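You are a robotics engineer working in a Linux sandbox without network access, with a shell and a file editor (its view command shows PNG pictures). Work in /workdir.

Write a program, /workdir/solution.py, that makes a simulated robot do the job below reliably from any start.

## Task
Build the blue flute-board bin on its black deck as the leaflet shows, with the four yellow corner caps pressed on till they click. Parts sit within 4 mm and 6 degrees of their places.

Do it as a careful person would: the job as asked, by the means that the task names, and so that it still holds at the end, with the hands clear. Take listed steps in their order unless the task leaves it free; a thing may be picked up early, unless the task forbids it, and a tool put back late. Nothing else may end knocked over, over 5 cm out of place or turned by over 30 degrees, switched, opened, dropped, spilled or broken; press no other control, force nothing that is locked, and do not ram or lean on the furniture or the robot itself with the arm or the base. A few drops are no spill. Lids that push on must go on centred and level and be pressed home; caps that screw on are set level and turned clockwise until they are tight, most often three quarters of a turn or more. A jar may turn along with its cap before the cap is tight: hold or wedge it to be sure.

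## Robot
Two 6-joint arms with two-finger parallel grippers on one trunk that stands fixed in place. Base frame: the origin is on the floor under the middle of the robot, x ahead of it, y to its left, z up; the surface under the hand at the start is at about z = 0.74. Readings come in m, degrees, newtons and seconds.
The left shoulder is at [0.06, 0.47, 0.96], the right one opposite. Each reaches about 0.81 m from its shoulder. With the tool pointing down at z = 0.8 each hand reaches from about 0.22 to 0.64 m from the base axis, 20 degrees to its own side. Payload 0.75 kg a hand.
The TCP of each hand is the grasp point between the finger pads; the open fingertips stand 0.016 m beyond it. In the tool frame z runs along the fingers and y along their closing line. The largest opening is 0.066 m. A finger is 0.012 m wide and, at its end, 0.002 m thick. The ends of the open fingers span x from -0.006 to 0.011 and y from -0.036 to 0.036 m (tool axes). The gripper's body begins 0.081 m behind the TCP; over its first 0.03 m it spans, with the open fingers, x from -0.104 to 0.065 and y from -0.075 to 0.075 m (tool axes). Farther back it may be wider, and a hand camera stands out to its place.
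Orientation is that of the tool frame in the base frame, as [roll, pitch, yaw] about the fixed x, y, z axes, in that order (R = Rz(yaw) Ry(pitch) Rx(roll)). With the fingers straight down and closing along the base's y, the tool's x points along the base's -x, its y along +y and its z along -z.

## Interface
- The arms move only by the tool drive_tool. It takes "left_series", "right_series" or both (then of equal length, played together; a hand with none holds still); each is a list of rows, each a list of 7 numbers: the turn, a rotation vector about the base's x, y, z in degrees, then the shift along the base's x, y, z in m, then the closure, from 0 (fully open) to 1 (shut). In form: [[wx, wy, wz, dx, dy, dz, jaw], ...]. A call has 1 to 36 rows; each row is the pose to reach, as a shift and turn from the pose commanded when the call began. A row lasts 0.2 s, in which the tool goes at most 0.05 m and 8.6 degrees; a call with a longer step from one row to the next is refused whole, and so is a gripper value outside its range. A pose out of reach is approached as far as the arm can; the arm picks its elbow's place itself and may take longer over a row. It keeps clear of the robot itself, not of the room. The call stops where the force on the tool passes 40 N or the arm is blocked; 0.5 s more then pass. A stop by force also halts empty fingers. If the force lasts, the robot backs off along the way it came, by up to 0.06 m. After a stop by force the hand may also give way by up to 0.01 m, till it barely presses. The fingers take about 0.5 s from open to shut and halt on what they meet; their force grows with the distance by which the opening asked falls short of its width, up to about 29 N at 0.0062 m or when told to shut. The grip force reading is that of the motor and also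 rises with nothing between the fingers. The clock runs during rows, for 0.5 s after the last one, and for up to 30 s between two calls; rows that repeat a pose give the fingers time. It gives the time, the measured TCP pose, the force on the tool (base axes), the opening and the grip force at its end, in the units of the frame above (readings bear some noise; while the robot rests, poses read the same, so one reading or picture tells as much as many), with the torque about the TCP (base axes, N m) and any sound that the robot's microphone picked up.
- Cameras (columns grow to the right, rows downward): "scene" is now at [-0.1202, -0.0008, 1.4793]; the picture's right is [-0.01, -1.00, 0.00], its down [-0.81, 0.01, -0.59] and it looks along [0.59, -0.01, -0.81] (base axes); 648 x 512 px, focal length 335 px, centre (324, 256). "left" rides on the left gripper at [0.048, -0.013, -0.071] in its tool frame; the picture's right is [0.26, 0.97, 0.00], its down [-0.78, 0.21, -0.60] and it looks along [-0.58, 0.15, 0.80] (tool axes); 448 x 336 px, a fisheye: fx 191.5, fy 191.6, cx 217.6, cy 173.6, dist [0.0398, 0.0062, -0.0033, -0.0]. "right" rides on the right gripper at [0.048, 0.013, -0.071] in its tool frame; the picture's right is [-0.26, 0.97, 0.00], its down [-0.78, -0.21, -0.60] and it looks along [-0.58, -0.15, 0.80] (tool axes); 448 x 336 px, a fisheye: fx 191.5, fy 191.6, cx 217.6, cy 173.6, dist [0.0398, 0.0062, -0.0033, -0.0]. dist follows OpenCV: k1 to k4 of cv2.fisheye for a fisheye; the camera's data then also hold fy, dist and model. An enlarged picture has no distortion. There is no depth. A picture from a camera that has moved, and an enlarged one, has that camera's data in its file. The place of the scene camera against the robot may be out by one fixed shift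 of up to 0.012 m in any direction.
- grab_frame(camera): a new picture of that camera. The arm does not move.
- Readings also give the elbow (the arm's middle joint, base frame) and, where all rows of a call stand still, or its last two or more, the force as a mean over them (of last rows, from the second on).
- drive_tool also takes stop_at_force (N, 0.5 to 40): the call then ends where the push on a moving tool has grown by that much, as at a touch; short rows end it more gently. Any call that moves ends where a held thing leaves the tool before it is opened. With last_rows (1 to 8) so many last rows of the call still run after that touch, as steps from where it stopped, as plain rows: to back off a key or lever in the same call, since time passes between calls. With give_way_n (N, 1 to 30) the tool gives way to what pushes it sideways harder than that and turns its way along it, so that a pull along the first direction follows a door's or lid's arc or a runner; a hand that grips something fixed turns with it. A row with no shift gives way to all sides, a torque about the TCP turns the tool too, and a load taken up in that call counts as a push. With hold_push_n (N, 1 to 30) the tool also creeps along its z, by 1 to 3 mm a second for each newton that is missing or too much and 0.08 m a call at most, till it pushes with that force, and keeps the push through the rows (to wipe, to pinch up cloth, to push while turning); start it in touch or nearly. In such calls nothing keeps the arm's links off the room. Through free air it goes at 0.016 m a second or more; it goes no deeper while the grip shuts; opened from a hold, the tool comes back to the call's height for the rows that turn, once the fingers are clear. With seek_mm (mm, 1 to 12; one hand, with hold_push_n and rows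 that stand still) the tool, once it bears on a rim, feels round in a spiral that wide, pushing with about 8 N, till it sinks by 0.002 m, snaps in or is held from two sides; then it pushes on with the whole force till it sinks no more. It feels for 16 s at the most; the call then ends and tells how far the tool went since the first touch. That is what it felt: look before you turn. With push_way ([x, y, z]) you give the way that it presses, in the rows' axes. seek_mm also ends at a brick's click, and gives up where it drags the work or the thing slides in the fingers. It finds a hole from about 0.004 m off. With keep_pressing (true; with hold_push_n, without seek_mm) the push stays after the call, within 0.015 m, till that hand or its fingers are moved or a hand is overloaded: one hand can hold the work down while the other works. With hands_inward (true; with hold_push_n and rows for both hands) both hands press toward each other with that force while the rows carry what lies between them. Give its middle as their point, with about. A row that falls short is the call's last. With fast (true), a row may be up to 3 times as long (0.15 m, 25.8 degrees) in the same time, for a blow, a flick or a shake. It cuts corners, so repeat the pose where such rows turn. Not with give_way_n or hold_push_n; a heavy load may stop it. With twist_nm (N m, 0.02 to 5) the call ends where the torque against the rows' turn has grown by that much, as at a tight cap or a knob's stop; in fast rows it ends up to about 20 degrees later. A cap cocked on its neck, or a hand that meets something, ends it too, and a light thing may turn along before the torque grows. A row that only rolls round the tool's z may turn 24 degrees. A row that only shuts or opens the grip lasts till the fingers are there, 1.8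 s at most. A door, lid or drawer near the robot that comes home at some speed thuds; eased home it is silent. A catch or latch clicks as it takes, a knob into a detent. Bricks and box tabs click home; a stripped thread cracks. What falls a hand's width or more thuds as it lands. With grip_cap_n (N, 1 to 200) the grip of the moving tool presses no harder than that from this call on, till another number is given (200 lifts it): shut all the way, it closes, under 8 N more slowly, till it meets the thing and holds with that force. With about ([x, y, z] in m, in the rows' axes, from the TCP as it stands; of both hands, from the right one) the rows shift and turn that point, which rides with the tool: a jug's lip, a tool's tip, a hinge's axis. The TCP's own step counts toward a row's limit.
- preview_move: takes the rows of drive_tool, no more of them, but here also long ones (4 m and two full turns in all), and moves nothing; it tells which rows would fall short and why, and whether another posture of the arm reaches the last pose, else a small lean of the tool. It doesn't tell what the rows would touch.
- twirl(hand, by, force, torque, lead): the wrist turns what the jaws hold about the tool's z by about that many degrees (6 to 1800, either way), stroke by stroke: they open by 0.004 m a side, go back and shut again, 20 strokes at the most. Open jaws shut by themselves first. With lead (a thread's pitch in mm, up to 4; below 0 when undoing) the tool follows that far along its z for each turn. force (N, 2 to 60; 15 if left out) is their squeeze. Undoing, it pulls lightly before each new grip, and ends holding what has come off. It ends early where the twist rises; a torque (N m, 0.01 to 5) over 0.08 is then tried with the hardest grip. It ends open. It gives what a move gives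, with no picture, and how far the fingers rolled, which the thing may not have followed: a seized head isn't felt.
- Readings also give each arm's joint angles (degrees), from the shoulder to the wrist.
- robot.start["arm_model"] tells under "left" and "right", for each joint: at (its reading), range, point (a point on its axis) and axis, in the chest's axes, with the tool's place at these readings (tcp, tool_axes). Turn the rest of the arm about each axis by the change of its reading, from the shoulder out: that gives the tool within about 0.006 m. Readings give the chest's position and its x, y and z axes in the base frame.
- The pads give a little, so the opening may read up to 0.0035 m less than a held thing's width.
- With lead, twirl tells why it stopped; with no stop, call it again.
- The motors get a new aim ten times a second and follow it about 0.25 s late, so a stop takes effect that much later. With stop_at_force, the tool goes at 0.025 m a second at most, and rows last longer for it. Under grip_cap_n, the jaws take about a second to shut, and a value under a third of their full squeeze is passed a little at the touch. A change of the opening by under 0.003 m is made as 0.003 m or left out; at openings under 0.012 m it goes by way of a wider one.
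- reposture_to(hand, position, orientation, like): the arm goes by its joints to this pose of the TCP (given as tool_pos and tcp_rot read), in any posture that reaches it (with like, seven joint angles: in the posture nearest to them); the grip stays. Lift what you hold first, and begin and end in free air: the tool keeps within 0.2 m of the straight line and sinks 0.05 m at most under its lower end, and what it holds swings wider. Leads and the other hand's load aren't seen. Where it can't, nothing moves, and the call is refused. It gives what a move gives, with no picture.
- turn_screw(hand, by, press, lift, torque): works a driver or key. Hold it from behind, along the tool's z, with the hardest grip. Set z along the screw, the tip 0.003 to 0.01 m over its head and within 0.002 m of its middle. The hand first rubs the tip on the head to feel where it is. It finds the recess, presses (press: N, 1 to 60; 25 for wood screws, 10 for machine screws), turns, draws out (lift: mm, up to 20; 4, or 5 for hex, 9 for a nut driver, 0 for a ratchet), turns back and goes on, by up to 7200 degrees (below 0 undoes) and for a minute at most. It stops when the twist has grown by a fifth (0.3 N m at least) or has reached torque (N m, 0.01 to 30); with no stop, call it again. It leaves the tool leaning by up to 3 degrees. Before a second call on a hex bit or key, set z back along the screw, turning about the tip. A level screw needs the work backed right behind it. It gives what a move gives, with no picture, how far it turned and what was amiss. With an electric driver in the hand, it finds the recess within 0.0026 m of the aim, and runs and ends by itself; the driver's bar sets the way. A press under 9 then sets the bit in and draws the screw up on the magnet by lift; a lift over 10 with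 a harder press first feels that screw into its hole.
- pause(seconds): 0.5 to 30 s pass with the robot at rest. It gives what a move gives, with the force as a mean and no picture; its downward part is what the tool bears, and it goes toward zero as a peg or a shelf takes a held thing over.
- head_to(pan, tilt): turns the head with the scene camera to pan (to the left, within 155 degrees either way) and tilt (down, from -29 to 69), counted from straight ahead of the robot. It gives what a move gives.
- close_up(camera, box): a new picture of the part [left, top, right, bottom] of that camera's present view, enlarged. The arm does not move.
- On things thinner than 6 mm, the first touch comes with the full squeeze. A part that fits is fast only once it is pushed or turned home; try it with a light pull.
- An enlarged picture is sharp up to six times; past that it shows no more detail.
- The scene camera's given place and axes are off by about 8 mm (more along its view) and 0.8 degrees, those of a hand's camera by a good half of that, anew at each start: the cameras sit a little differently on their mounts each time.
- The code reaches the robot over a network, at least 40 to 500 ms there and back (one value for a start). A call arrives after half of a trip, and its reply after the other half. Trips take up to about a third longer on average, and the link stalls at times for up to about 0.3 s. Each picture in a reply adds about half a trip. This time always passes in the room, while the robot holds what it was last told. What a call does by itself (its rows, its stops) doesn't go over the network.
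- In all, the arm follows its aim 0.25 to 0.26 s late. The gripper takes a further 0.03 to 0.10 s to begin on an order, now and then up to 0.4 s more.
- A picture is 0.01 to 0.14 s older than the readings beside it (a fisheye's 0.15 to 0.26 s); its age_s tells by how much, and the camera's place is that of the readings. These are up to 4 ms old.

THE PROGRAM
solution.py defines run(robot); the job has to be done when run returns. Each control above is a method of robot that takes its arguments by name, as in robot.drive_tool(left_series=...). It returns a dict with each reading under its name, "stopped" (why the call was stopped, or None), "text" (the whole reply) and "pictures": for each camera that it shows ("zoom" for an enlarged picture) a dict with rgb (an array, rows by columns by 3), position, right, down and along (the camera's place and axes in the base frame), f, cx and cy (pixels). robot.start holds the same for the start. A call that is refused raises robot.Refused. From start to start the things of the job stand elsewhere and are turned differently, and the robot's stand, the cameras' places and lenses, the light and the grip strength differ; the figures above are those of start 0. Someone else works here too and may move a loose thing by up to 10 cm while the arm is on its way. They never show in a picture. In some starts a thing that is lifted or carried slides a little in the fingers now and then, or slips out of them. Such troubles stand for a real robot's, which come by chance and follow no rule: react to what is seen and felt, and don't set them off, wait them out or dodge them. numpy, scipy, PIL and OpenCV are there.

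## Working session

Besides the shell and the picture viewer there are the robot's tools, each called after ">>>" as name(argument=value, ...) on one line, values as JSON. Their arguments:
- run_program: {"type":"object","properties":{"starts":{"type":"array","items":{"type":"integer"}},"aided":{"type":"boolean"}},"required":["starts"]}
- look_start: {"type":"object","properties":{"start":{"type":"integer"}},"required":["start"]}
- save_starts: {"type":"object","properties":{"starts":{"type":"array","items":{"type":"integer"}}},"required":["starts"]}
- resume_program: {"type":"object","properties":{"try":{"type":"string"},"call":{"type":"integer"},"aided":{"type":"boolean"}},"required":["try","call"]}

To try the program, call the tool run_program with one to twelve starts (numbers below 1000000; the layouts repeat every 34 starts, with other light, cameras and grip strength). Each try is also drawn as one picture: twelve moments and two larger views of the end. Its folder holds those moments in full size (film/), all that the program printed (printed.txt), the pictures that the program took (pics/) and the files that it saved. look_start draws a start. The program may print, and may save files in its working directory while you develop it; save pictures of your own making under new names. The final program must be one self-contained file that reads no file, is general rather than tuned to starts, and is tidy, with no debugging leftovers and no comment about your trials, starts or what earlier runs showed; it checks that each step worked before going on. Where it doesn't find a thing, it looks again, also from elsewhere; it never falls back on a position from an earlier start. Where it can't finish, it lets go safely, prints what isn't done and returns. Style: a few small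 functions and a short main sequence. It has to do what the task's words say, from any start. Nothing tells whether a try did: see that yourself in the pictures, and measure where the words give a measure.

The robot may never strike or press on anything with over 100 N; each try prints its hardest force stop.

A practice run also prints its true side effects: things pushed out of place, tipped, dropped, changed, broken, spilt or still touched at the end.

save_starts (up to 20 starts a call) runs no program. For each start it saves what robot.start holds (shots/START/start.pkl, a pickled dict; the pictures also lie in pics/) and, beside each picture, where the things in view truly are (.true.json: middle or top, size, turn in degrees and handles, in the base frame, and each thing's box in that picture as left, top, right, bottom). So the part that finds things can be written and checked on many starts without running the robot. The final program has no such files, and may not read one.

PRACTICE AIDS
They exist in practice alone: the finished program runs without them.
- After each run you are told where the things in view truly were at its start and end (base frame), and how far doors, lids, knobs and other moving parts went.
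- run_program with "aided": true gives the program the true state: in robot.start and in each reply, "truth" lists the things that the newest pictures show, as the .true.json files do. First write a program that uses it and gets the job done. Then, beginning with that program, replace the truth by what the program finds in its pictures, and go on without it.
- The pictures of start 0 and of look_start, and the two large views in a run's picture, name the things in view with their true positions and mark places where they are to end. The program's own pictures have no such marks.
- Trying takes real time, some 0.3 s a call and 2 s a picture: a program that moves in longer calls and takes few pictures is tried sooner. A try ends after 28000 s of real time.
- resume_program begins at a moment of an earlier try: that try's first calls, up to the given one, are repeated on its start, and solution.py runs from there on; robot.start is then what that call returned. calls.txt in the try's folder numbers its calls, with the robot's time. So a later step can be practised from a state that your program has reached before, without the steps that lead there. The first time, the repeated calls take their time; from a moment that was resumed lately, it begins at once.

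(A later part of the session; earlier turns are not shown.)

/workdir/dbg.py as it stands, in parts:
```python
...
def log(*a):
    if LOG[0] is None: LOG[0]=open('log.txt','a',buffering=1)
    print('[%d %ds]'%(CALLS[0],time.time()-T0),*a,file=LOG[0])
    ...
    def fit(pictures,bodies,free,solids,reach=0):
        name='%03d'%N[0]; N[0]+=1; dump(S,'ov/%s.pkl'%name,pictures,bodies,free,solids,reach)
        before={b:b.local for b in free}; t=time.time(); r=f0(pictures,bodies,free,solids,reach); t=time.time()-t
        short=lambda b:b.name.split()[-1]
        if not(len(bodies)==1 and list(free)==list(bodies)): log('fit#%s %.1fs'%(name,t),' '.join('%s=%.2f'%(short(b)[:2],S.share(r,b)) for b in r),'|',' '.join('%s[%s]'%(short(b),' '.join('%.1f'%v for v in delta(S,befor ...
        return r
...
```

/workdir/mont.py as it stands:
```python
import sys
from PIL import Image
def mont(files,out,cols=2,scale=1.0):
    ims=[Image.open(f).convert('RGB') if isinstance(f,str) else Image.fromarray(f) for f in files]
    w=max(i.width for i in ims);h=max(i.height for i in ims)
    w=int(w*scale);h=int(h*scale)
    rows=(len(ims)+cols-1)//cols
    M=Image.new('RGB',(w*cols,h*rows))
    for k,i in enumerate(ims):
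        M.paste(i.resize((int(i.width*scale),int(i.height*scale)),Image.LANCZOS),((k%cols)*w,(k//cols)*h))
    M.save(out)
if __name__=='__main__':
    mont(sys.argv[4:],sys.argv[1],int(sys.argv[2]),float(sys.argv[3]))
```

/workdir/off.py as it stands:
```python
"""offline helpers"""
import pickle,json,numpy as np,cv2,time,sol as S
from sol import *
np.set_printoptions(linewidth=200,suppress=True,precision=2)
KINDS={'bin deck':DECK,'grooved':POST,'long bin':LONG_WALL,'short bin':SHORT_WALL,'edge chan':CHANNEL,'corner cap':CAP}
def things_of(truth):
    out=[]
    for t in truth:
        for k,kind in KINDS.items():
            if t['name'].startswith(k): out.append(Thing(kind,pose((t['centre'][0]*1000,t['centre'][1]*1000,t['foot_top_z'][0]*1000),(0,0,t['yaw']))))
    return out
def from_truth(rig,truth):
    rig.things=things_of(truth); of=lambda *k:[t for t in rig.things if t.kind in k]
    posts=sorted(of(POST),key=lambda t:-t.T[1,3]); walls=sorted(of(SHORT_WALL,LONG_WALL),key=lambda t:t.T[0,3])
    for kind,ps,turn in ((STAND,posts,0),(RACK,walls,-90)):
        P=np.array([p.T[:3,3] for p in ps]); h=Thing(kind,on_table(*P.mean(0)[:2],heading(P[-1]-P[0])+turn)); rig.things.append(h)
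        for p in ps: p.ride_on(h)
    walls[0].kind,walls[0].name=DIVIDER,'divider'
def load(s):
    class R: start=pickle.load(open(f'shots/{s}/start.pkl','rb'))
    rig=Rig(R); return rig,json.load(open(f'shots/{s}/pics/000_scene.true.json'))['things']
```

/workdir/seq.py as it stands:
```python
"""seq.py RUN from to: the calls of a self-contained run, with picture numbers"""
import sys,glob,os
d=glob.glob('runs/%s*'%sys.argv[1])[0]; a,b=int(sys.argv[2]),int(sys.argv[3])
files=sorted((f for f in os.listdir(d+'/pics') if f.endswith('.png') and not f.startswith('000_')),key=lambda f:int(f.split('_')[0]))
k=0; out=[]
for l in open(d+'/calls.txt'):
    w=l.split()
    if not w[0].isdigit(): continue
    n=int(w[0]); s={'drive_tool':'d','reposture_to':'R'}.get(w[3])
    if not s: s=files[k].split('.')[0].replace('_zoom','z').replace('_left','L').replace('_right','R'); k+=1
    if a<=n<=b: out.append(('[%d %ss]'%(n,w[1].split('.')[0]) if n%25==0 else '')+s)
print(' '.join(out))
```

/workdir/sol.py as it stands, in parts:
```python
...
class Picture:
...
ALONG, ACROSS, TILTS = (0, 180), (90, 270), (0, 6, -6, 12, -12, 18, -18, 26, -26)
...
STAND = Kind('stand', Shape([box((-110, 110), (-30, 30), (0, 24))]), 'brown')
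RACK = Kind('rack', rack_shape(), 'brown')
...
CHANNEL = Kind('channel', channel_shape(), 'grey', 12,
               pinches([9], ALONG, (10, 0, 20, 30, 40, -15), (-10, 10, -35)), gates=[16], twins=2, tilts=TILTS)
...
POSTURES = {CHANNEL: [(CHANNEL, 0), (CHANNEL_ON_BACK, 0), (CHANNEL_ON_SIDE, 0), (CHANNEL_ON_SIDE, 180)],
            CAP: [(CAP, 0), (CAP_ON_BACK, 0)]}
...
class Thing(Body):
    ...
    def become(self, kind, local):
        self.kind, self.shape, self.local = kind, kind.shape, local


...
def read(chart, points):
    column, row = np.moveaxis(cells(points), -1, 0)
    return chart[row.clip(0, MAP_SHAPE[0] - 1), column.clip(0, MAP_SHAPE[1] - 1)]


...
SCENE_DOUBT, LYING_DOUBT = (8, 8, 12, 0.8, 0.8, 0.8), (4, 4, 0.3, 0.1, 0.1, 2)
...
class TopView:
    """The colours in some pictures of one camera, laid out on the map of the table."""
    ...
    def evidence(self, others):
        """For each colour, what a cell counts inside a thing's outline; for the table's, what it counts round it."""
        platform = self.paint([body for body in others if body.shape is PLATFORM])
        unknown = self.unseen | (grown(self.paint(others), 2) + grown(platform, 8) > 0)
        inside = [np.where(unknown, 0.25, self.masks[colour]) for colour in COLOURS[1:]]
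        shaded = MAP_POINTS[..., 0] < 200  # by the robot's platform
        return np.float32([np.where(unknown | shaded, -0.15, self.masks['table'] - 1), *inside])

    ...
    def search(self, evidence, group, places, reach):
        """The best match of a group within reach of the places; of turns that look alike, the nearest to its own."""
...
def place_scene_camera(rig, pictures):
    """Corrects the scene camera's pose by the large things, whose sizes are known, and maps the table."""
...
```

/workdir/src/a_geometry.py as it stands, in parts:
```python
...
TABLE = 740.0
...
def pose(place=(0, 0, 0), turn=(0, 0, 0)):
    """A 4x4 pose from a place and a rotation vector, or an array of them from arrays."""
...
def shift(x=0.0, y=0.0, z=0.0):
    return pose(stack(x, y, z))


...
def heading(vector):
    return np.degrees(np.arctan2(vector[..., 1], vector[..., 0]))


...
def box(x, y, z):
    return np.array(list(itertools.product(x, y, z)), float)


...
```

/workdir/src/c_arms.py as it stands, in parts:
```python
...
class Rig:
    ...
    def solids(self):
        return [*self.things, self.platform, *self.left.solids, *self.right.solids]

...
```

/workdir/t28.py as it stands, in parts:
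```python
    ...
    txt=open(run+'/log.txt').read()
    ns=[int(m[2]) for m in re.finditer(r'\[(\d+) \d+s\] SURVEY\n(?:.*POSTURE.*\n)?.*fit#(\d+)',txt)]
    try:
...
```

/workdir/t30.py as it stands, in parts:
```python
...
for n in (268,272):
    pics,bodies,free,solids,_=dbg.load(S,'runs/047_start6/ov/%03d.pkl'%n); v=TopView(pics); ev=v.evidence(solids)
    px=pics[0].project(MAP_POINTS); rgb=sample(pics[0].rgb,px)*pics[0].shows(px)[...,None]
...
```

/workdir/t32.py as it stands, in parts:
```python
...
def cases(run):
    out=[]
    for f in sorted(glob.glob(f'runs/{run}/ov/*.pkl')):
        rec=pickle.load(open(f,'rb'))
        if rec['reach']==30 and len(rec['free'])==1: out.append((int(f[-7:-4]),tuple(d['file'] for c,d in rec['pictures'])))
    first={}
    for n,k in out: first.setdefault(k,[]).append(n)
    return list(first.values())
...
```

```bash
cd /workdir; cat src/b_vision.py; cat src/e_maps.py; python seq.py 056_start26 1 30; cat runs/056_start26/pics/1120_zoom.json
```

```text
# ---------------------------------------------------------------- fitting shapes to pictures

ALIKE = ('black', 'grey', 'finger'), ('blue',), ('yellow',), ('brown',)
TABLE_COLOUR = np.array([180.0, 148.0, 104.0])


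def ramp(value, zero, one):
    return np.clip((value - zero) / (one - zero), 0, 1)


def colour_masks(rgb):
    """How much each pixel of a picture, balanced on the table's colour, looks like each colour, from 0 to 1."""
    red, green, blue = cv2.split(cv2.GaussianBlur(rgb.astype(np.float32), (0, 0), 1) + 6)
    warmth, redness = np.log(red / blue), np.log(red / green)
    glare = ramp(np.log(green / blue), 0.48, 0.62) * ramp(green, 160, 190)  # yellow whose red is overexposed
    neutral = ramp(warmth, 0.4, 0.25) * ramp(warmth, -0.5, -0.3)
    wood = ramp(warmth, 0.35, 0.47) * ramp(warmth, 1.15, 0.95) * (1 - glare)
    dark_wood = ramp(redness, 0.21, 0.27) * ramp(green, 110, 90)
    return {'black': neutral * ramp(green, 130, 100), 'grey': neutral * ramp(green, 45, 65),
            'blue': ramp(warmth, -0.2, -0.5), 'yellow': np.maximum(ramp(warmth, 0.95, 1.3), glare),
            'finger': ramp(cv2.max(red, blue), 76, 51), 'brown': wood * dark_wood,
            'table': wood * (1 - dark_wood) * ramp(green, 55, 75) * ramp(redness, 0.34, 0.28)}


class Camera(Body):
    def __init__(self, name, first, parent=None):
        axes = np.array([first['right'], first['down'], first['along']]).T
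        super().__init__(name, local=pose(first['position'] * 1000, Rotation.from_matrix(axes).as_rotvec(degrees=True)))
        self.ride_on(parent)
        self.first = Picture(self, first)
        pixels = self.first.project(box(range(300, 640, 10), range(-500, 500, 10), (TABLE,)))
        colours = sample(self.first.rgb, pixels[None, self.first.shows(pixels)])[0].astype(float) + 6
        warm = colours[colours[:, 0] > 1.25 * colours[:, 2]]
        self.gains = TABLE_COLOUR / np.median(warm if len(warm) > 50 else [TABLE_COLOUR], axis=0)


class Picture:
    def __init__(self, camera, data):
        self.camera, self.rgb, self.dist = camera, data['rgb'], data.get('dist')
        self.focal = np.array([data['f'], data.get('fy', data['f'])])
        self.centre = np.array([data['cx'], data['cy']]) - 0.5
        self.size = np.array(self.rgb.shape[1::-1])
        self.tones = cv2.GaussianBlur(10 * np.sqrt(self.rgb.astype(np.float32) + 4), (0, 0), 0.7)
        self.masks = {}

    def project(self, points):
        q = apply(inv(self.camera.T), points)
        if self.dist is None:
            return q[..., :2] / np.maximum(q[..., 2:], 1) * self.focal + self.centre
        angle = np.arctan2(norm(q[..., :2], axis=-1, keepdims=True), q[..., 2:])
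        return unit(q[..., :2]) * angle * np.polyval([*self.dist[::-1], 1], angle ** 2) * self.focal + self.centre

    def shows(self, pixels):
        inside = ((pixels > 4) & (pixels < self.size - 5)).all(-1)
        return inside if self.dist is None else inside & (norm(pixels - self.centre, axis=-1) < 0.47 * self.size[0])

    def mask(self, colour):
        self.masks = self.masks or colour_masks(self.rgb * self.camera.gains)
        return self.masks[colour]


def sample(image, pixels, how=cv2.INTER_LINEAR):
    pixels = pixels.astype(np.float32)
    return cv2.remap(image, pixels[..., 0], pixels[..., 1], how, borderMode=cv2.BORDER_REPLICATE)


def hidden_by(bodies, eye, points):
    hidden = np.zeros(len(points), bool)
    for body in bodies:
        back = inv(body.T)
        hidden[~hidden] = body.shape.hides(apply(back, eye), apply(back, points[~hidden]))
    return hidden


class Edges:
    """The edge samples of some bodies that a picture should show; with `outline`, only those against another colour."""

    def __init__(self, picture, bodies, solids, outline=False):
        self.picture, self.bodies = picture, bodies
        eye = picture.camera.T[:3, 3]
        rows = [self.facing(body, eye, outline) for body in bodies]
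        owner = np.concatenate([np.full(len(r), k) for k, r in enumerate(rows)])
        points, tangents, outward = np.concatenate(rows).transpose(1, 0, 2)
        keep = ~hidden_by(solids, eye, points)
        for alike in ALIKE if outline else ():
            mine = keep & np.array([body.colour in alike for body in bodies])[owner]
            behind = eye + 4 * (points[mine] + 2 * outward[mine] - eye)
            keep[mine] = ~hidden_by([s for s in solids if s.colour in alike], eye, behind)
        pixels, keep = picture.project(points), np.flatnonzero(keep)
        keep = keep[np.unique(pixels[keep] // 4 @ [1, 1000], return_index=True)[1]]  # edges that coincide count once
        self.owner, self.points, self.pixels = owner[keep], points[keep], pixels[keep]
        self.along = unit(self.drift(tangents[keep]))
        self.normals = self.along[:, ::-1] * [1, -1]
        scale = (self.drift(outward[keep]) * self.normals).sum(1)
        self.normals, self.scale = self.normals * np.sign(scale)[:, None], abs(scale)

    def facing(self, body, eye, outline):
        """Places, directions and outward normals of the samples on the body's near side, some pixels apart."""
        shape, T = body.shape, body.T
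        sight = apply(inv(T), eye) - shape.points
        front1, front2 = (sight * shape.face1).sum(1) > 0, (sight * shape.face2).sum(1) > 0
        crease = front1 & ((shape.face1 * shape.face2).sum(1) < 0.9)
        pixels = self.picture.project(apply(T, shape.points))
        spacing = norm(self.picture.project(apply(T, shape.points + shape.tangents)) - pixels, axis=1) * shape.spacing
        sparse = np.arange(len(pixels)) * 0.618034 % 1 < spacing / 5
        outward = unit(np.cross(sight, shape.tangents))
        outward *= np.sign((outward * (shape.face1 + shape.face2)).sum(1))[:, None]
        rows = np.stack([apply(T, shape.points), shape.tangents @ T[:3, :3].T, outward @ T[:3, :3].T], 1)
        wanted = (front1 ^ front2) & shape.has_colour if outline else (front1 ^ front2) | crease
        return rows[wanted & sparse & self.picture.shows(pixels)]

    def drift(self, directions):
        """Pixels moved for each millimetre."""
        return (self.picture.project(self.points + 0.01 * directions) - self.pixels) * 100

    def across(self, offsets):
        return self.pixels[:, None] + self.normals[:, None] * offsets[..., None]

    def colouring(self, spots):
        values = np.zeros(spots.shape[:2])
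        for k in np.unique(self.owner):
            values[self.owner == k] = sample(self.picture.mask(self.bodies[k].colour), spots[self.owner == k])
        return values

    def colour_ends(self, reach):
        """Pixel offsets, up to `reach` millimetres away, at which each body's colour ends, and how clearly."""
        offsets = np.clip(reach * self.scale / 24, 0.5, 4)[:, None] * np.arange(-28, 29)
        total = np.cumsum(self.colouring(self.across(offsets)), 1)
        drop = (2 * total[:, 4:-4] - total[:, :-8] - total[:, 8:]) / 4
        found, strength = peaks(drop, (offsets[:, 4:-4] + offsets[:, 5:-3]) / 2)
        return found, ramp(strength, 0.2, 0.6)

    def contrasts(self, reach):
        """Pixel offsets, up to `reach` millimetres away, at which the picture has an edge, and how clearly."""
        count = int(np.clip(2 * reach * np.median(self.scale), 8, 40))
        step = np.clip(reach * self.scale / count, 0.5, 3)[:, None]
        offsets = step * np.arange(-count, count + 1)
        lines = [self.across(offsets) + k * self.along[:, None] for k in (-2, 0, 2)]
        profile = sum(sample(self.picture.tones, line, cv2.INTER_CUBIC) for line in lines) / 3
        found, strength = peaks(norm(profile[:, 2:] - profile[:, :-2], axis=2), offsets[:, 1:-1])
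        return found, ramp(strength / np.tanh(0.8 * step), 4, 16) * (0.5 + 0.5 * self.colouring(self.across(found - 2)))

    def slopes(self, free):
        """How the samples move across their edges with the six pose numbers of each free body."""
        slope = np.stack([(self.drift(axis) * self.normals).sum(1) for axis in np.eye(3)], 1)
        columns = []
        for body in free:
            T = body.T
            sign = np.array([b.rides_on(body) for b in self.bodies], float) - self.picture.camera.rides_on(body)
            push = slope * sign[self.owner, None]
            columns += [push @ T[:3, :3], np.radians(np.cross(self.points - T[:3, 3], push)) @ T[:3, :3]]
        return np.hstack(columns)


def peaks(values, offsets):
    """The offsets and heights of the four best peaks in each row."""
    crest = values * (values >= maximum_filter1d(values, 7))
    best = np.argsort(-crest[:, 1:-1] * (1.3 - abs(np.linspace(-1, 1, values.shape[1] - 2))))[:, :4] + 1
    before, top, after = (np.take_along_axis(values, best + k, 1) for k in (-1, 0, 1))
    fraction = np.clip((before - after) / np.minimum(before - 2 * top + after, -1e-6) / 2, -0.5, 0.5)
    return offsets[:, :1] + (best + fraction) * np.diff(offsets[:, :2]), np.take_along_axis(crest, best, 1)


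def best_match(slopes, found, strength, blurs, now, starts):
    """Robust least squares from several starts, in units of the doubts; the best result and each sample's match."""
    x = starts
    for blur in blurs:
        misses = found - ((x - now) @ slopes.T)[..., None]
        match = strength / (1 + (misses / blur[..., None]) ** 2) ** 2
        pick = match.argmax(2)[..., None]
        miss, match = (np.take_along_axis(a, pick, 2)[..., 0] for a in (misses, match))
        best = (match.sum(1) - (x ** 2).sum(1)).argmax()
        weighted = slopes.T * (match / blur ** 2 / 4)[:, None]
        x = x + np.linalg.solve(weighted @ slopes + np.eye(len(now)), weighted @ miss[..., None] - x[..., None])[..., 0]
    return x[best], (abs(miss[best]) < 0.8) & (match[best] > 0.08)


def fit(pictures, bodies, free, solids, reach=0):
    """Moves the free bodies till the edges of `bodies` lie on those in the pictures.

    `free` gives each one's doubt as six numbers (three shifts, three turns, in its own axes). With a `reach`,
    colours that far off are sought first. Returns for each body how many of its edge samples match, of how many.
    """
    first, doubts = [body.local for body in free], np.concatenate(list(free.values())).astype(float)
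    x, hits, owner, random = np.zeros(len(doubts)), np.zeros(0), np.zeros(0), np.random.default_rng(0)
    by_colour = [(True, reach * part, 12) for part in (1, 0.6, 0.3) if reach]
    for outline, span, count in by_colour + [(False, 9, 16), (False, 9, 24), (False, 3, 12), (False, 0, 1)]:
        views = [edges for edges in (Edges(p, bodies, solids, outline) for p in pictures) if len(edges.owner)]
        if not views:
            continue
        columns = [(e.slopes(free) * doubts, e.scale, e.owner, *(e.colour_ends(span) if outline else e.contrasts(span)))
                   for e in views]
        slopes, scale, owner, found, strength = (np.concatenate(column) for column in zip(*columns))
        widths = span * scale * np.linspace(1 if outline else 0.15, 1, count)[:, None]
        blurs = [np.hypot(part * widths, 2 if outline else 0.8) for part in (0.6, 0.4, 0.25, 0.12, 0.06, 0, 0)]
        coarse = slopes / (25 * scale[:, None] + 10)
        looseness = np.linalg.cholesky(inv(coarse.T @ coarse + np.eye(len(x))))
        starts = x + random.normal(size=(count, len(x))) @ looseness.T * np.linspace(0, 1.5, count)[:, None]
        x, hits = best_match(slopes, found, strength, blurs[:5] if outline else blurs, x, starts)
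        for body, local, change in zip(free, first, (x * doubts).reshape(-1, 6)):
            body.local = local @ pose(change[:3], change[3:])
    return {body: (hits[owner == k].sum(), (owner == k).sum()) for k, body in enumerate(bodies)}


def share(matches, *bodies):
    hits, count = np.sum([matches[body] for body in bodies], 0)
    return hits / (count + 10)


# ---------------------------------------------------------------- maps of the table

CELL, MAP_CORNER, MAP_SHAPE = 2.0, np.array([60, -700]), (720, 480)  # rows run along y, columns along x


def cells(points):
    return np.int32((points[..., :2] - MAP_CORNER) / CELL + 0.5)


def read(chart, points):
    column, row = np.moveaxis(cells(points), -1, 0)
    return chart[row.clip(0, MAP_SHAPE[0] - 1), column.clip(0, MAP_SHAPE[1] - 1)]


def spread(poses, points):
    """The points as they lie under each of the poses."""
    return points @ np.swapaxes(poses[..., :3, :3], -1, -2) + poses[..., None, :3, 3]


def grown(chart, by):
    size = 2 * int(by / CELL) + 1
    return cv2.dilate(chart.astype(np.float32), cv2.getStructuringElement(cv2.MORPH_ELLIPSE, (size, size)))


def distances(mask):
    return CELL * cv2.distanceTransform(np.uint8(~mask), cv2.DIST_L2, 5).clip(0, 500)


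def relief(things):
    """How high the things stand over each cell, with a margin round them."""
    heights = np.zeros(MAP_SHAPE, np.float32)
    for piece in sorted((apply(t.T, piece) for t in things for piece in t.shape.pieces), key=lambda p: p[:, 2].max()):
        cv2.fillConvexPoly(heights, cv2.convexHull(cells(piece)), piece[:, 2].max() - TABLE)
    return grown(heights, 4)
R d 003L R d 006R d d d d 013z 014z 015z 016z d d d 022R 023R 024z 025z d 027R 028z [25 36s]029z d 032R 033z 034z d
{"position": [-0.1232, 0.0249, 1.4799], "right": [0.2851, -0.9585, 0.0], "down": [-0.7671, -0.2282, -0.5995], "along": [0.5747, 0.1709, -0.8004], "f": 962.4, "cx": 543.0, "cy": 322.0, "age_s": 0.028}
```

```bash
cd /workdir; cat > rp.py <<'E'
"""offline survey on the pictures of a self-contained run"""
from off import *
import glob
def pic(rig,run,n,cam=None):
    f=glob.glob('runs/%s*/pics/%03d_*.png'%(run,n))[0]; d=json.load(open(f[:-3]+'json'))
    d['rgb']=cv2.imread(f)[...,::-1].copy(); return Picture(cam or rig.scene,d)
def fresh(s,run,first):
    rig,truth=load(s)
    for a in rig.arms: a.solids=[]
    P=[pic(rig,run,first+k) for k in range(3)]; place_scene_camera(rig,P); return rig,truth
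E
cat > t34.py <<'E'
from rp import *
rig,truth=fresh(26,'056_start26',13)
print([(t.name,t.T[:2,3].round()) for t in rig.things if not t.parent])
P=[pic(rig,'056_start26',1118+k) for k in range(3)]
view=TopView(P); rig.things=[t for t in rig.things if t.kind in (RACK,STAND)]
ev=view.evidence(rig.solids()); c=Thing(CHANNEL)
for g in (1,rig.ground):
    e=ev.copy(); e[1:]*=g
    s,T=view.search(e,[c],[(526,625,0)],40); print(s,T[:2,3],heading(T[:3,0]))
im=np.dstack([view.masks['grey'],view.masks['table']*.5,rig.ground*.4+view.unseen*.6])
cv2.imwrite('v/m.png',np.uint8(255*im[::-1,::-1].transpose(1,0,2))[...,::-1])
E
python t34.py
```

```text
[('rack', array([507., 481.])), ('deck', array([390., 190.])), ('stand', array([ 545., -102.])), ('cap', array([560., 266.])), ('cap', array([ 438., -266.])), ('cap', array([ 453., -156.])), ('cap', array([243., 177.])), ('channel', array([381.,   5.])), ('channel', array([ 309., -109.]))]
0.7729264784832389 [531.7 636.4] 5.624390737203537e-16
0.7729264784832389 [531.7 636.4] 5.624390737203537e-16
```

View /workdir/v/m.png

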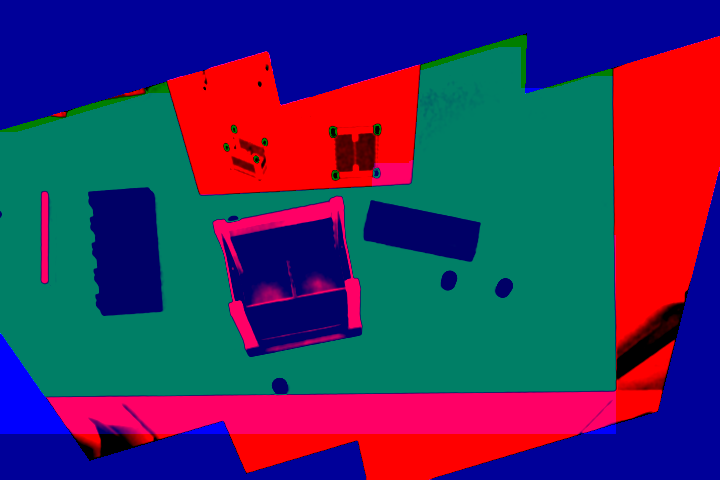

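```bash
cd /workdir; python seq.py 056_start24 590 960; cd runs/056_start26/pics; python ../../../mont.py ../../../v/m.png 4 0.7 1124_right.png 1125_zoom.png 1126_zoom.png 1152_zoom.png 941_zoom.png 961_zoom.png 992_zoom.png 993_zoom.png
```

```text
d 637L 638L 639z 640z d d 643L 644z 645z [600 586s]d d 648L 649z 650z d 652L 653z 654z d d 657L 658z 659z d 661L 662z 663z d d d 667L 668z 669z d [625 607s]d 672L 673z 674z d d d d d 681z 682z 683z d d d 687L 688L 689z 690z d d 693L 694z 695z d [650 630s]697L 698z 699z d d d d 704L 705z 706z d d d 710L 711L 712z 713z d d 717L 718z 719z d 721L 722z [675 647s]723z d d 726L 727z 728z d 730L 731z 732z d d d 736L 737z 738z d d 741L 742z 743z d d d 747z [700 669s]748z 749z d d d 754L 755L 756z 757z d 759L 760z 761z d 763L 764z 765z d d d d d d d d [725 703s]d d d 777z 778z 779z d d d 784R 785R 786z 787z d d 790R 791z 792z d d 795R 796z 797z d d [750 730s]d d d 803R 804z 805z d d d 809R 810R 811z 812z d d 815R 816z 817z d d 820R 821z 823z d d [775 755s]826R 827z 828z d 830R 831z 832z d d d 836R 837z 838z d d 841R 842z 843z d d d 847z 848z 849z d [800 782s]d d 853R 854R 855z 856z d 858R 859z 860z d d d d 866R 867z 868z d d d d d d d d [825 808s]d d 879z 880z 881z 882z d d d 886R 887R 888z 889z d d 892R 893z 894z d d 897R 898z 899z d d [850 834s]d d d d d d d d 911z 912z 913z 914z d d d 918L 919L 920z 921z d 923L 924z 925z d d [875 867s]d 929L 930z 931z d d d 935L 936z 937z d d d 942L d d d 946R 947R 948z 949z d 951R 952z 953z [900 894s]d d 956R 957z 958z d d d d d d d d d d d 970z 971z 972z d d 975R d d d [925 927s]d d d d 984z 985z 986z 987z d d d 991R 992R 993z 994z d d d d 999R 1000z 1001z d d 1004R [950 953s]1005z 1006z d d d d 1011R 1012z 1013z d d
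```

View /workdir/v/m.png

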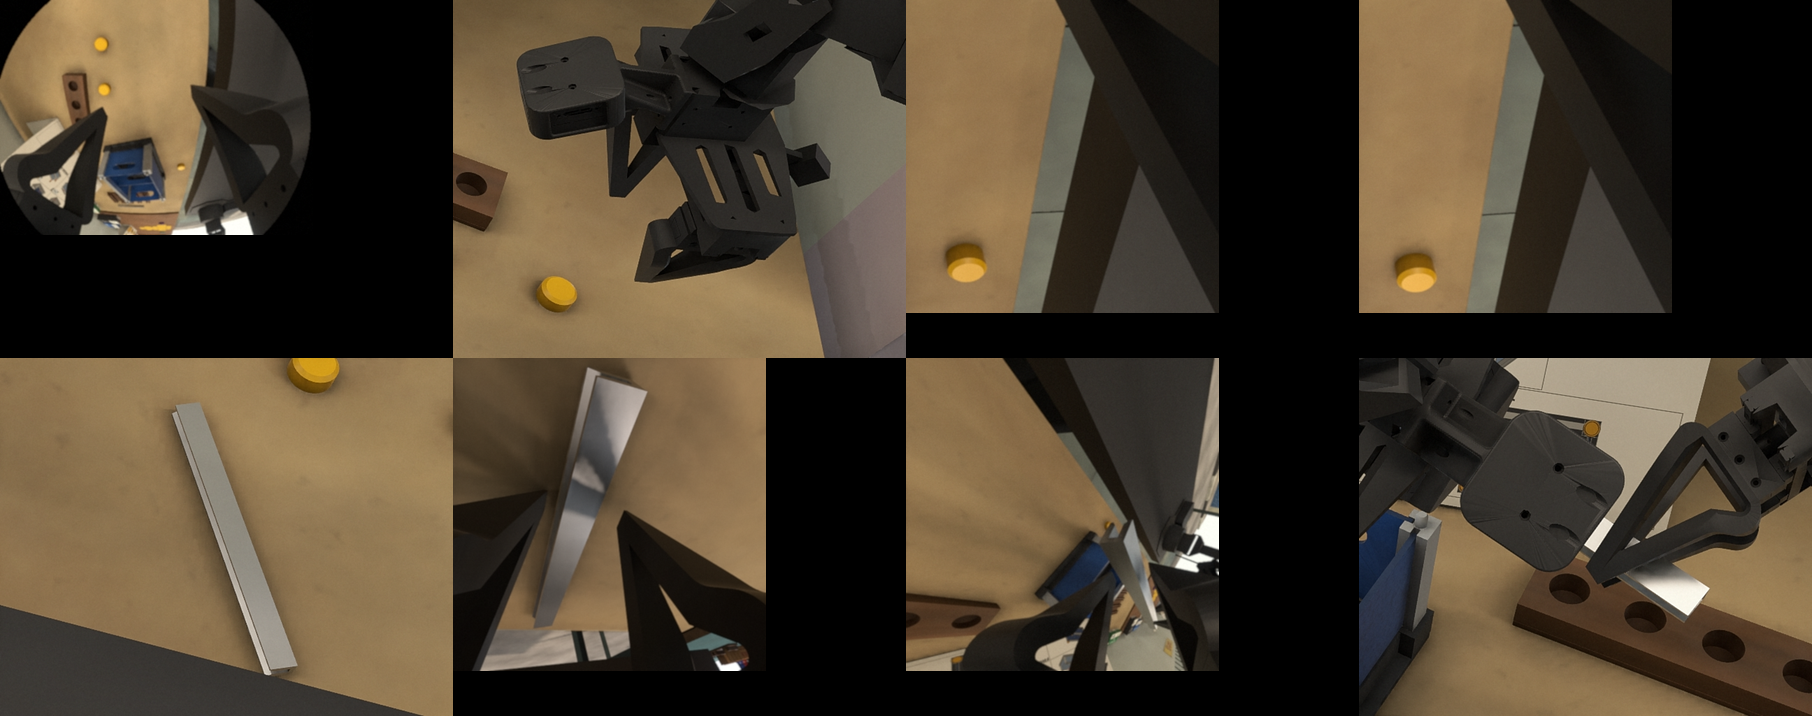

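```bash
cd /workdir; sed -n '800,860p' runs/056_start24/calls.txt | awk '{printf "%s:%s ",$1,$2}'; cd runs/056_start24/pics; python ../../../mont.py ../../../v/m.png 4 0.7 853_right.png 859_zoom.png 867_zoom.png 868_zoom.png 882_zoom.png 897_right.png 898_zoom.png 899_zoom.png 914_zoom.png 673_zoom.png 674_zoom.png 743_zoom.png
```

```text
800:782.1 801:783.1 802:783.1 803:783.7 804:783.8 805:783.9 806:787.4 807:787.4 808:787.5 809:787.6 810:790.4 811:791.4 812:792.3 813:793.3 814:793.3 815:793.4 816:793.5 817:795.0 818:795.9 819:796.9 820:797.8 821:799.0 822:799.9 823:801.1 824:802.8 825:808.6 826:809.6 827:809.6 828:809.7 829:809.8 830:811.1 831:813.9 832:819.7 833:820.6 834:820.7 835:821.5 836:821.5 837:821.6 838:825.8 839:826.8 840:826.8 841:826.9 842:827.0 843:829.6 844:830.6 845:830.6 846:830.7 847:830.8 848:832.1 849:833.1 850:834.0 851:835.0 852:836.1 853:837.1 854:838.2 855:839.8 856:845.6 857:846.6 858:846.6 859:846.7 860:846.8 
```

View /workdir/v/m.png

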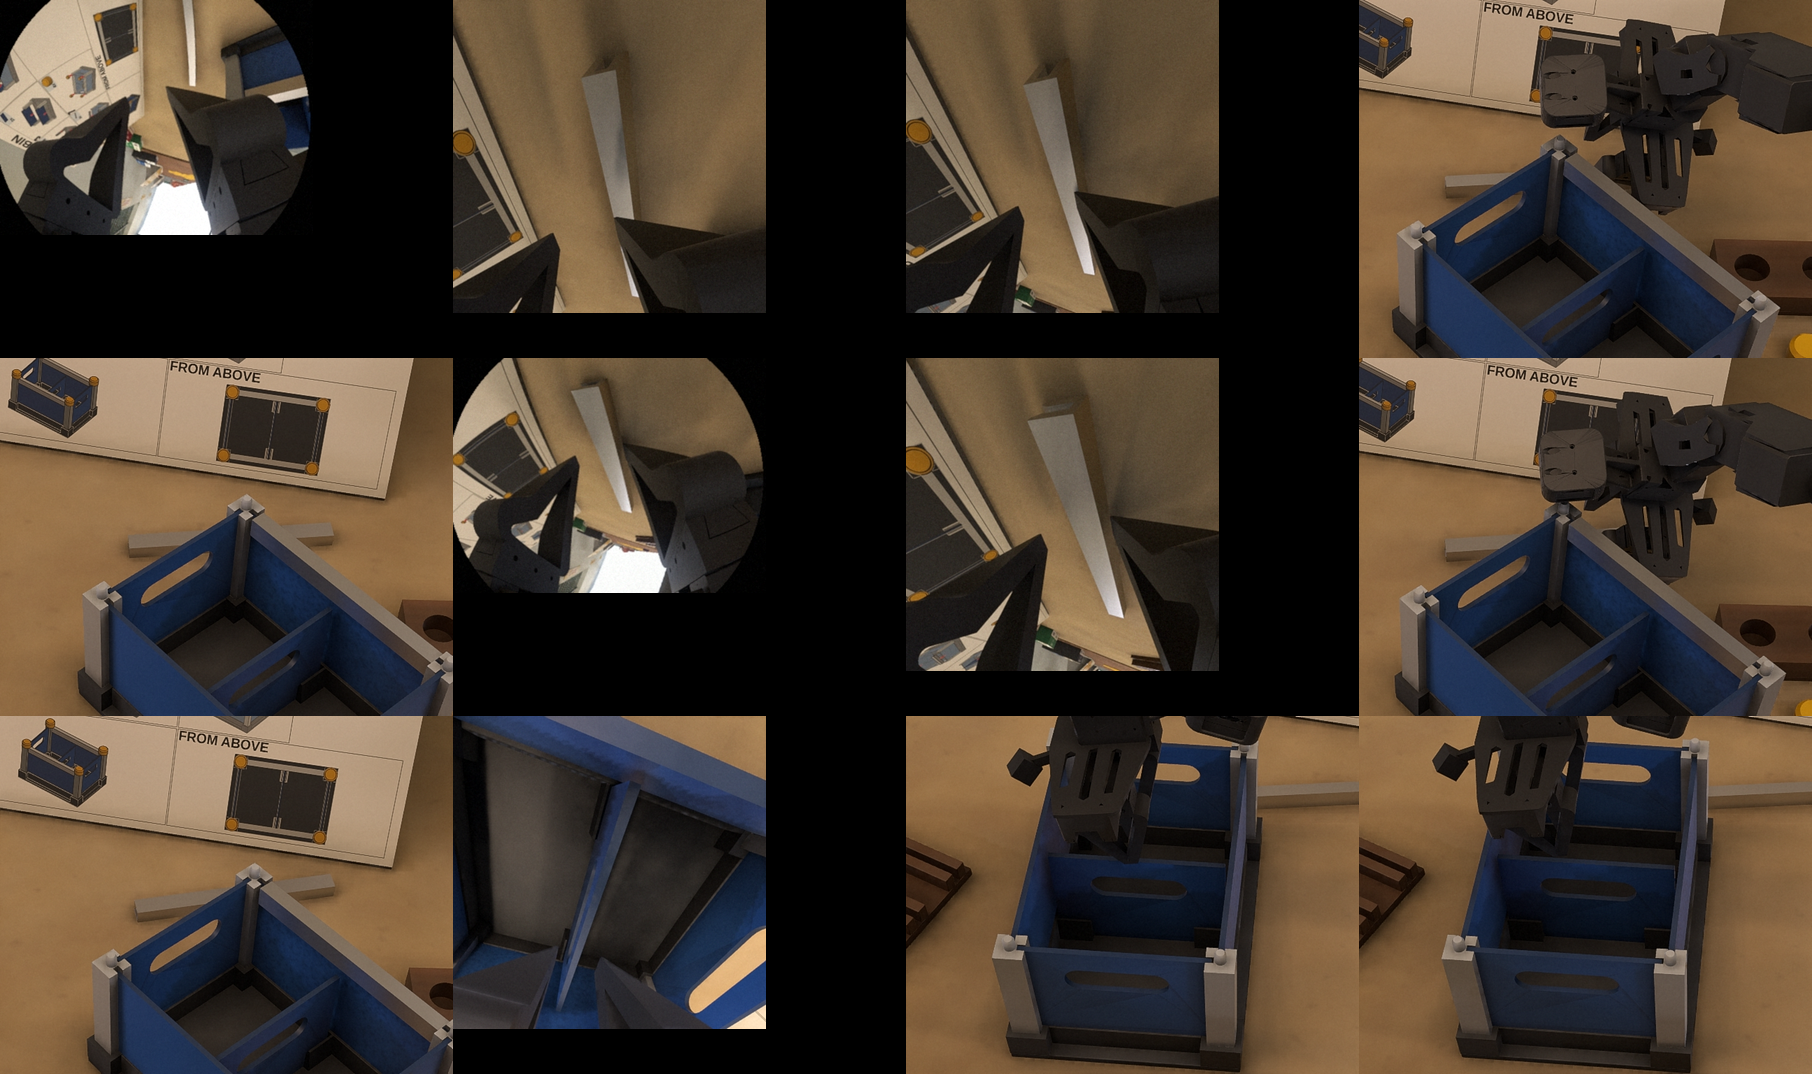

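```bash
cd /workdir; grep -n -A8 'def channel_shape' src/a_geometry.py; cd runs/056_start26/pics; python ../../../mont.py ../../../v/m.png 4 0.7 970_left.png 976_left.png 983_zoom.png 984_zoom.png 988_zoom.png 989_zoom.png 991_right.png 1008_zoom.png
```

```text
175:def channel_shape(rest=np.eye(4)):
176-    """Its sides mirror what is round it, so only the pieces that lie on top count as coloured."""
177-    ends = -89, 89
178-    legs = [box(ends, (2.3 * s, 6 * s), (3, 15)) for s in (1, -1)]
179-    feet = [np.vstack([box(ends, (2.3 * s, 6 * s), (3,)), box(ends, (4.3 * s, 6 * s), (0,))]) for s in (1, -1)]
180-    pieces = [apply(rest, piece) for piece in (box(ends, (-6, 6), (14, 16)), *legs, *feet)]
181-    return Shape([p for p in pieces if p[:, 2].min() > 8], [p for p in pieces if p[:, 2].min() <= 8])
182-
183-
```

View /workdir/v/m.png

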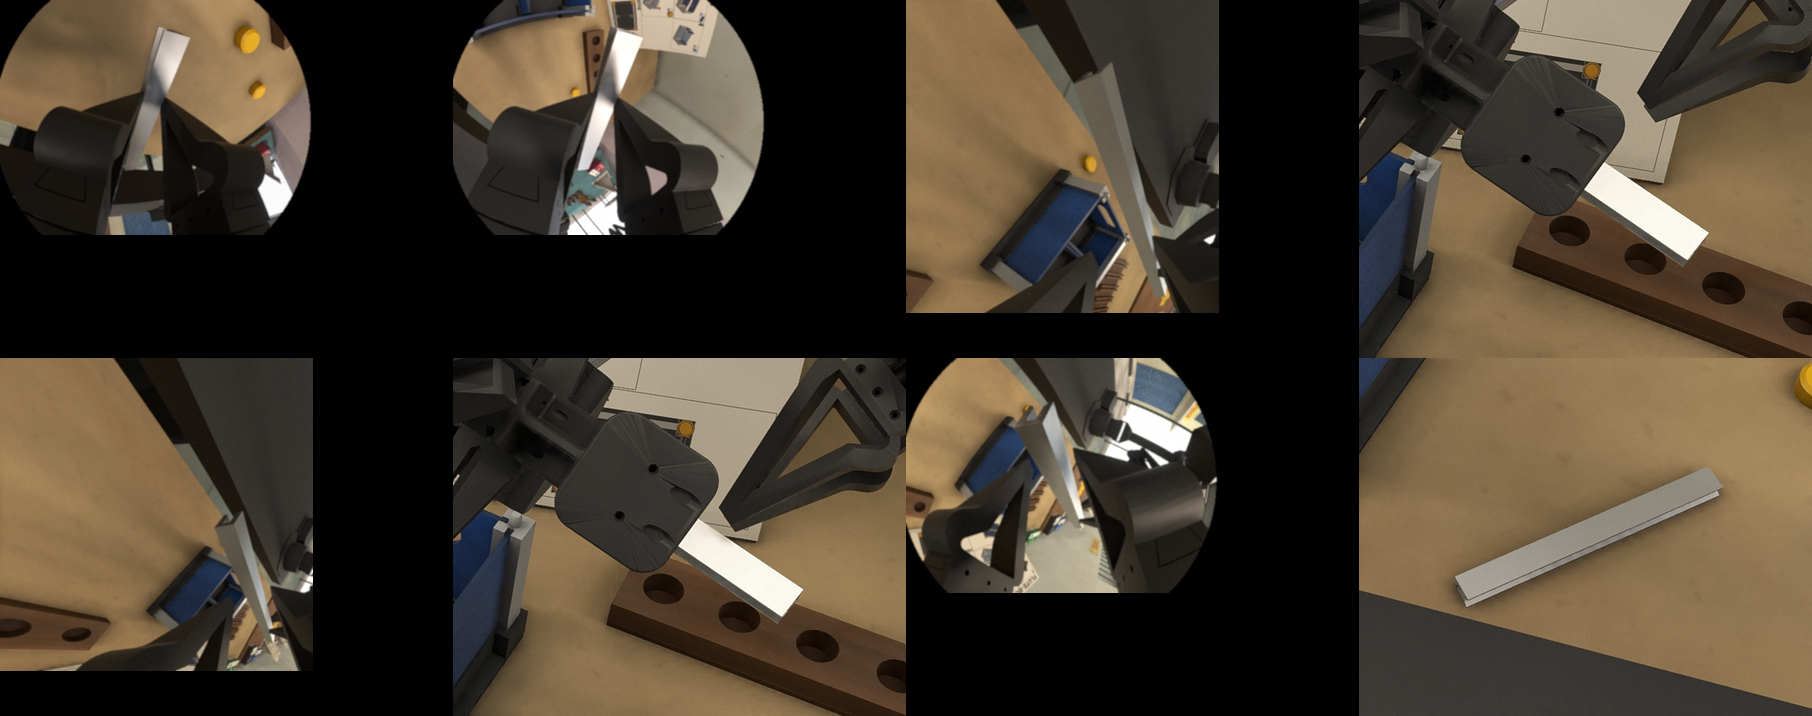

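```bash
cd /workdir; ls v | grep -i -E 'hook|\.py' | head -20; cat ed.py; grep -h -E 'POSTURE|ACROSS|TROUBLE' runs/04[0-9]*/log.txt runs/05*/log.txt | sed 's/^\[[^]]*\] *//' | awk '{print $1,$2,($1=="TROUBLE"?$3" "$4" "$5" "$6:"")}' | sort | uniq -c | sort -rn | head -20; grep -h seated runs/05[0-5]*/log.txt | wc -l
```

```text
b_0.py
b_1.py
b_2.py
b_3.py
b_prev.py
sol_024.py
sol_048.py
sol_054.py
sol_new.py
def sub(f,a,b,n=1):
    f=f if '.' in f else [p for p in __import__('glob').glob('src/%s_*.py'%f)][0]
    s=open(f).read(); assert a in s,(f,a); open(f,'w').write(s.replace(a,b,n))
def cut(f,a,b,new):
    """replaces from the text a up to (not including) the text b; b None is the end"""
    f=f if '.' in f else [p for p in __import__('glob').glob('src/%s_*.py'%f)][0]
    s=open(f).read(); i=s.index(a); j=len(s) if b is None else s.index(b,i); open(f,'w').write(s[:i]+new+s[j:])
     25 POSTURE channel 
      9 TROUBLE the channel is not where
      9 TROUBLE no channel can be taken
      8 POSTURE cap 
      5 TROUBLE the right arm has stopped:
      5 TROUBLE the divider does not go
      5 TROUBLE the cap is not where
      5 TROUBLE no cap can be taken
      4 TROUBLE the left arm has stopped:
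      4 TROUBLE the channel has slid 
      4 TROUBLE the cap does not go
      3 TROUBLE the post is not where
      3 ACROSS right 
      3 ACROSS left 
      2 TROUBLE the channel does not enter
      1 TROUBLE the right arm is held
      1 TROUBLE the post is not between
      1 TROUBLE the channel stands off its
289
```

```bash
cd /workdir; cat > t35.py <<'E'
"""edge shares of posture finds: true and false"""
from rp import *
import dbg,re
def posture(rig,picture,part):
    here,tried=part.local,[]
    for (kind, turn), aside in itertools.product(POSTURES[part.kind], box((0, -12, 12), (0, -8, 8), (0,))):
        part.become(kind, here @ pose(aside, (0, 0, turn)))
        hits, count = rig.fit([picture], [part], {part: LYING_DOUBT})[part]
        tried.append((2 * hits - count * (0.9 if kind is kind.proper else 1), hits,count,kind.width,kind is kind.proper,turn))
    return max(tried)
for f in sorted(glob.glob('runs/0[45]*/log.txt')):
    L=open(f).read().split('\n'); ov=sorted(glob.glob(f[:-7]+'ov/*.pkl'),key=lambda p:int(p.split('/')[-1][:-4]))
    if not ov: continue
    for k,l in enumerate(L):
        if 'POSTURE' in l:
            nxt=[m for m in L[k:] if 'fit#' in m]
            prv=[m for m in L[:k] if 'fit#' in m]
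            n=int(re.search(r'fit#(\d+)',prv[-1]).group(1))+1 if prv else 0
            best=(-1e9,)
            try:
              for j in range(n,n+(36 if 'channel' in l else 18)):
                P,B,F,So,R=dbg.load(S,f[:-7]+'ov/%03d.pkl'%j)
                if len(B)!=1 or list(F)!=B: break
                h,c=fit(P,B,F,So,R)[B[0]]; best=max(best,(2*h-c,h,c,round(h/(c+10),2)))
            except Exception as e: print('err',e); continue
            after=[m for m in L[k+1:] if re.search('TROUBLE|INSERT|ACROSS',m)][:1]
            print(f[5:16],l[l.index(']')+9:],P[0].camera.name,best[1:],[a[a.index(']')+1:][:45] for a in after],flush=True)
E
timeout 550 python t35.py 2>&1 | cut -c1-150
```

```text
041_start36  channel (654,-181,84) 12 False right (np.int64(247), np.int64(303), np.float64(0.79)) [' ACROSS left cost 0.7 [533.4, 59.0, 1055.7, -']
041_start36  channel (674,-443,-55) 12 True right (np.int64(84), np.int64(160), np.float64(0.49)) [' TROUBLE the right arm is held up']
042_start36  channel (654,-181,84) 12 False scene (np.int64(243), np.int64(302), np.float64(0.78)) [' ACROSS left cost 8.0 [392.8, -26.3, 1007.3, ']
042_start36  channel (616,573,-25) 12 True scene (np.int64(167), np.int64(196), np.float64(0.81)) [' INSERT channel (0,70,0) joints [-59, 36, 85,']
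043_start6/  channel (231,-6,-3) 12 True scene (np.int64(302), np.int64(332), np.float64(0.88)) [' INSERT channel (0,70,180) joints [-29, 44, 7']
044_start6/  channel (255,-154,-82) 16 False scene (np.int64(193), np.int64(268), np.float64(0.69)) [' TROUBLE the channel is not where it was']
044_start6/  channel (628,128,-87) 16 False scene (np.int64(118), np.int64(197), np.float64(0.57)) [' INSERT channel (0,70,0) joints [-37, 44, 69,']
045_start6/  channel (255,-154,-82) 16 False scene (np.int64(194), np.int64(268), np.float64(0.7)) [' TROUBLE the channel is not where it was']
045_start6/  channel (284,-16,180) 16 False scene (np.int64(134), np.int64(134), np.float64(0.93)) [' TROUBLE the left arm has stopped: stopped in']
045_start6/  channel (292,-16,0) 16 False scene (np.int64(144), np.int64(144), np.float64(0.94)) [' ACROSS right cost 8.0 [360.4, 28.6, 1008.5, ']
045_start6/  channel (683,-489,1) 12 False scene (np.int64(288), np.int64(318), np.float64(0.88)) [' ACROSS left cost 6.8 [396.2, -31.3, 1005.5, ']
045_start6/  channel (664,448,-60) 12 True scene (np.int64(189), np.int64(191), np.float64(0.94)) [' INSERT channel (0,-70,0) joints [-42, 37, 83']
046_start6/  channel (659,455,-60) 16 False scene (np.int64(187), np.int64(188), np.float64(0.94)) [' TROUBLE the left arm has stopped: stopped in']
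046_start6/  channel (654,457,-60) 16 False scene (np.int64(192), np.int64(193), np.float64(0.95)) [' ACROSS right cost 7.6 [395.5, 22.8, 1020.2, ']
046_start6/  channel (683,-490,1) 12 True scene (np.int64(169), np.int64(192), np.float64(0.84)) [' INSERT channel (0,-70,180) joints [64, 55, 5']
046_start6/  channel (597,-18,89) 12 True scene (np.int64(131), np.int64(197), np.float64(0.63)) [' TROUBLE the channel is not where it was']
046_start6/  channel (597,-19,89) 12 True scene (np.int64(132), np.int64(205), np.float64(0.61)) [' TROUBLE the channel is not where it was']
046_start6/  channel (597,-18,89) 12 True scene (np.int64(132), np.int64(198), np.float64(0.63)) [' TROUBLE the channel has slid']
047_start6/  channel (659,455,-60) 16 False scene (np.int64(187), np.int64(188), np.float64(0.94)) [' ACROSS right cost 4.3 [401.1, 46.7, 993.3, 4']
047_start6/  channel (523,-464,0) 12 True scene (np.int64(172), np.int64(204), np.float64(0.8)) [' INSERT channel (0,-70,180) joints [67, 56, 4']
049_start40  channel (504,533,-59) 12 True scene (np.int64(182), np.int64(184), np.float64(0.94)) [' INSERT channel (0,-70,0) joints [-48, 26, 10']
049_start41  cap (523,-484,-3) 30 True scene (np.int64(59), np.int64(66), np.float64(0.78)) [' INSERT cap (100,70,-60) joints [59, 58, 47, ']
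049_start42  cap (748,-319,-7) 30 True scene (np.int64(39), np.int64(48), np.float64(0.67)) [' INSERT cap (100,-70,-90) joints [66, 60, 46,']
050_start43  channel (375,-291,83) 12 True scene (np.int64(286), np.int64(339), np.float64(0.82)) [' INSERT channel (0,70,180) joints [66, 56, 50']
050_start43  cap (494,-473,-10) 30 True scene (np.int64(52), np.int64(62), np.float64(0.72)) [' INSERT cap (-100,70,-0) joints [69, 55, 47, ']
050_start43  cap (508,-451,-17) 30 True scene (np.int64(48), np.int64(57), np.float64(0.72)) [' INSERT cap (-100,-70,60) joints [67, 30, 90,']
050_start43  cap (518,-459,-13) 30 True scene (np.int64(52), np.int64(57), np.float64(0.78)) [' INSERT cap (-100,70,120) joints [67, 53, 51,']
050_start46  cap (377,175,-10) 30 True scene (np.int64(66), np.int64(78), np.float64(0.75)) [' INSERT cap (100,70,-120) joints [-34, 37, 79']
052_start84  cap (640,-261,6) 30 True scene (np.int64(51), np.int64(61), np.float64(0.72)) [' INSERT cap (-100,-70,-30) joints [50, 51, 55']
052_start87  channel (386,-276,-78) 12 True scene (np.int64(178), np.int64(180), np.float64(0.94)) [' INSERT channel (0,70,180) joints [63, 56, 47']
053_start72  channel (314,-127,-28) 12 True scene (np.int64(201), np.int64(218), np.float64(0.88)) [' INSERT channel (0,70,180) joints [63, 58, 45']
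053_start86  channel (477,-352,-94) 12 True scene (np.int64(182), np.int64(193), np.float64(0.9)) [' INSERT channel (0,-70,180) joints [50, 56, 4']
055_start21  cap (619,52,-13) 30 True scene (np.int64(54), np.int64(61), np.float64(0.76)) [' INSERT cap (-100,70,120) joints [-33, 46, 72']
```

```bash
cd /workdir; cat > t36.py <<'E'
from rp import *
rig,truth=fresh(26,'056_start26',13)
cam=rig.right.camera
def at(n):
    p=pic(rig,'056_start26',n,cam); f=glob.glob('runs/056_start26/pics/%03d_*.json'%n)[0]; d=json.load(open(f))
    cam.parent=None; cam.local=pose(np.array(d['position'])*1000,Rotation.from_matrix(np.array([d['right'],d['down'],d['along']]).T).as_rotvec(degrees=True)); return p
for n in (1126,1152):
  p=at(n); rig.things=[]; rig.platform.local=shift(z=-1000)
  view=TopView([p]); ev=view.evidence([]); part=Thing(CHANNEL)
  ray=cam.T[:3,:3]@[*((p.size/2-p.centre)/p.focal),1]; c=cam.T[:3,3]+ray*(TABLE-cam.T[2,3])/ray[2]
  s,T=view.search(ev,[part],[c],30); print(c.round(),s,T[:2,3],heading(T[:3,0])); tried=[]
  for (kind, turn), aside in itertools.product(POSTURES[CHANNEL], box((0, -12, 12), (0, -8, 8), (0,))):
        part.become(kind, T @ pose(aside, (0, 0, turn)))
        hits, count = rig.fit([p], [part], {part: LYING_DOUBT})[part]
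        tried.append((2 * hits - count * (0.9 if kind is kind.proper else 1), hits,count,kind.width,hits/(count+10)))
  print(max(tried))
E
python t36.py
```

```text
[149. 112. 740.] 0.8247718263946892 [158.23 100.86] -89.99999999999999
(np.float64(-85.9), np.int64(52), np.int64(211), 12, np.float64(0.23529411764705882))
[149. 105. 740.] 0.8247718263946892 [160.22  93.54] -89.99999999999999
(np.float64(-95.70000000000002), np.int64(48), np.int64(213), 12, np.float64(0.21524663677130046))
```

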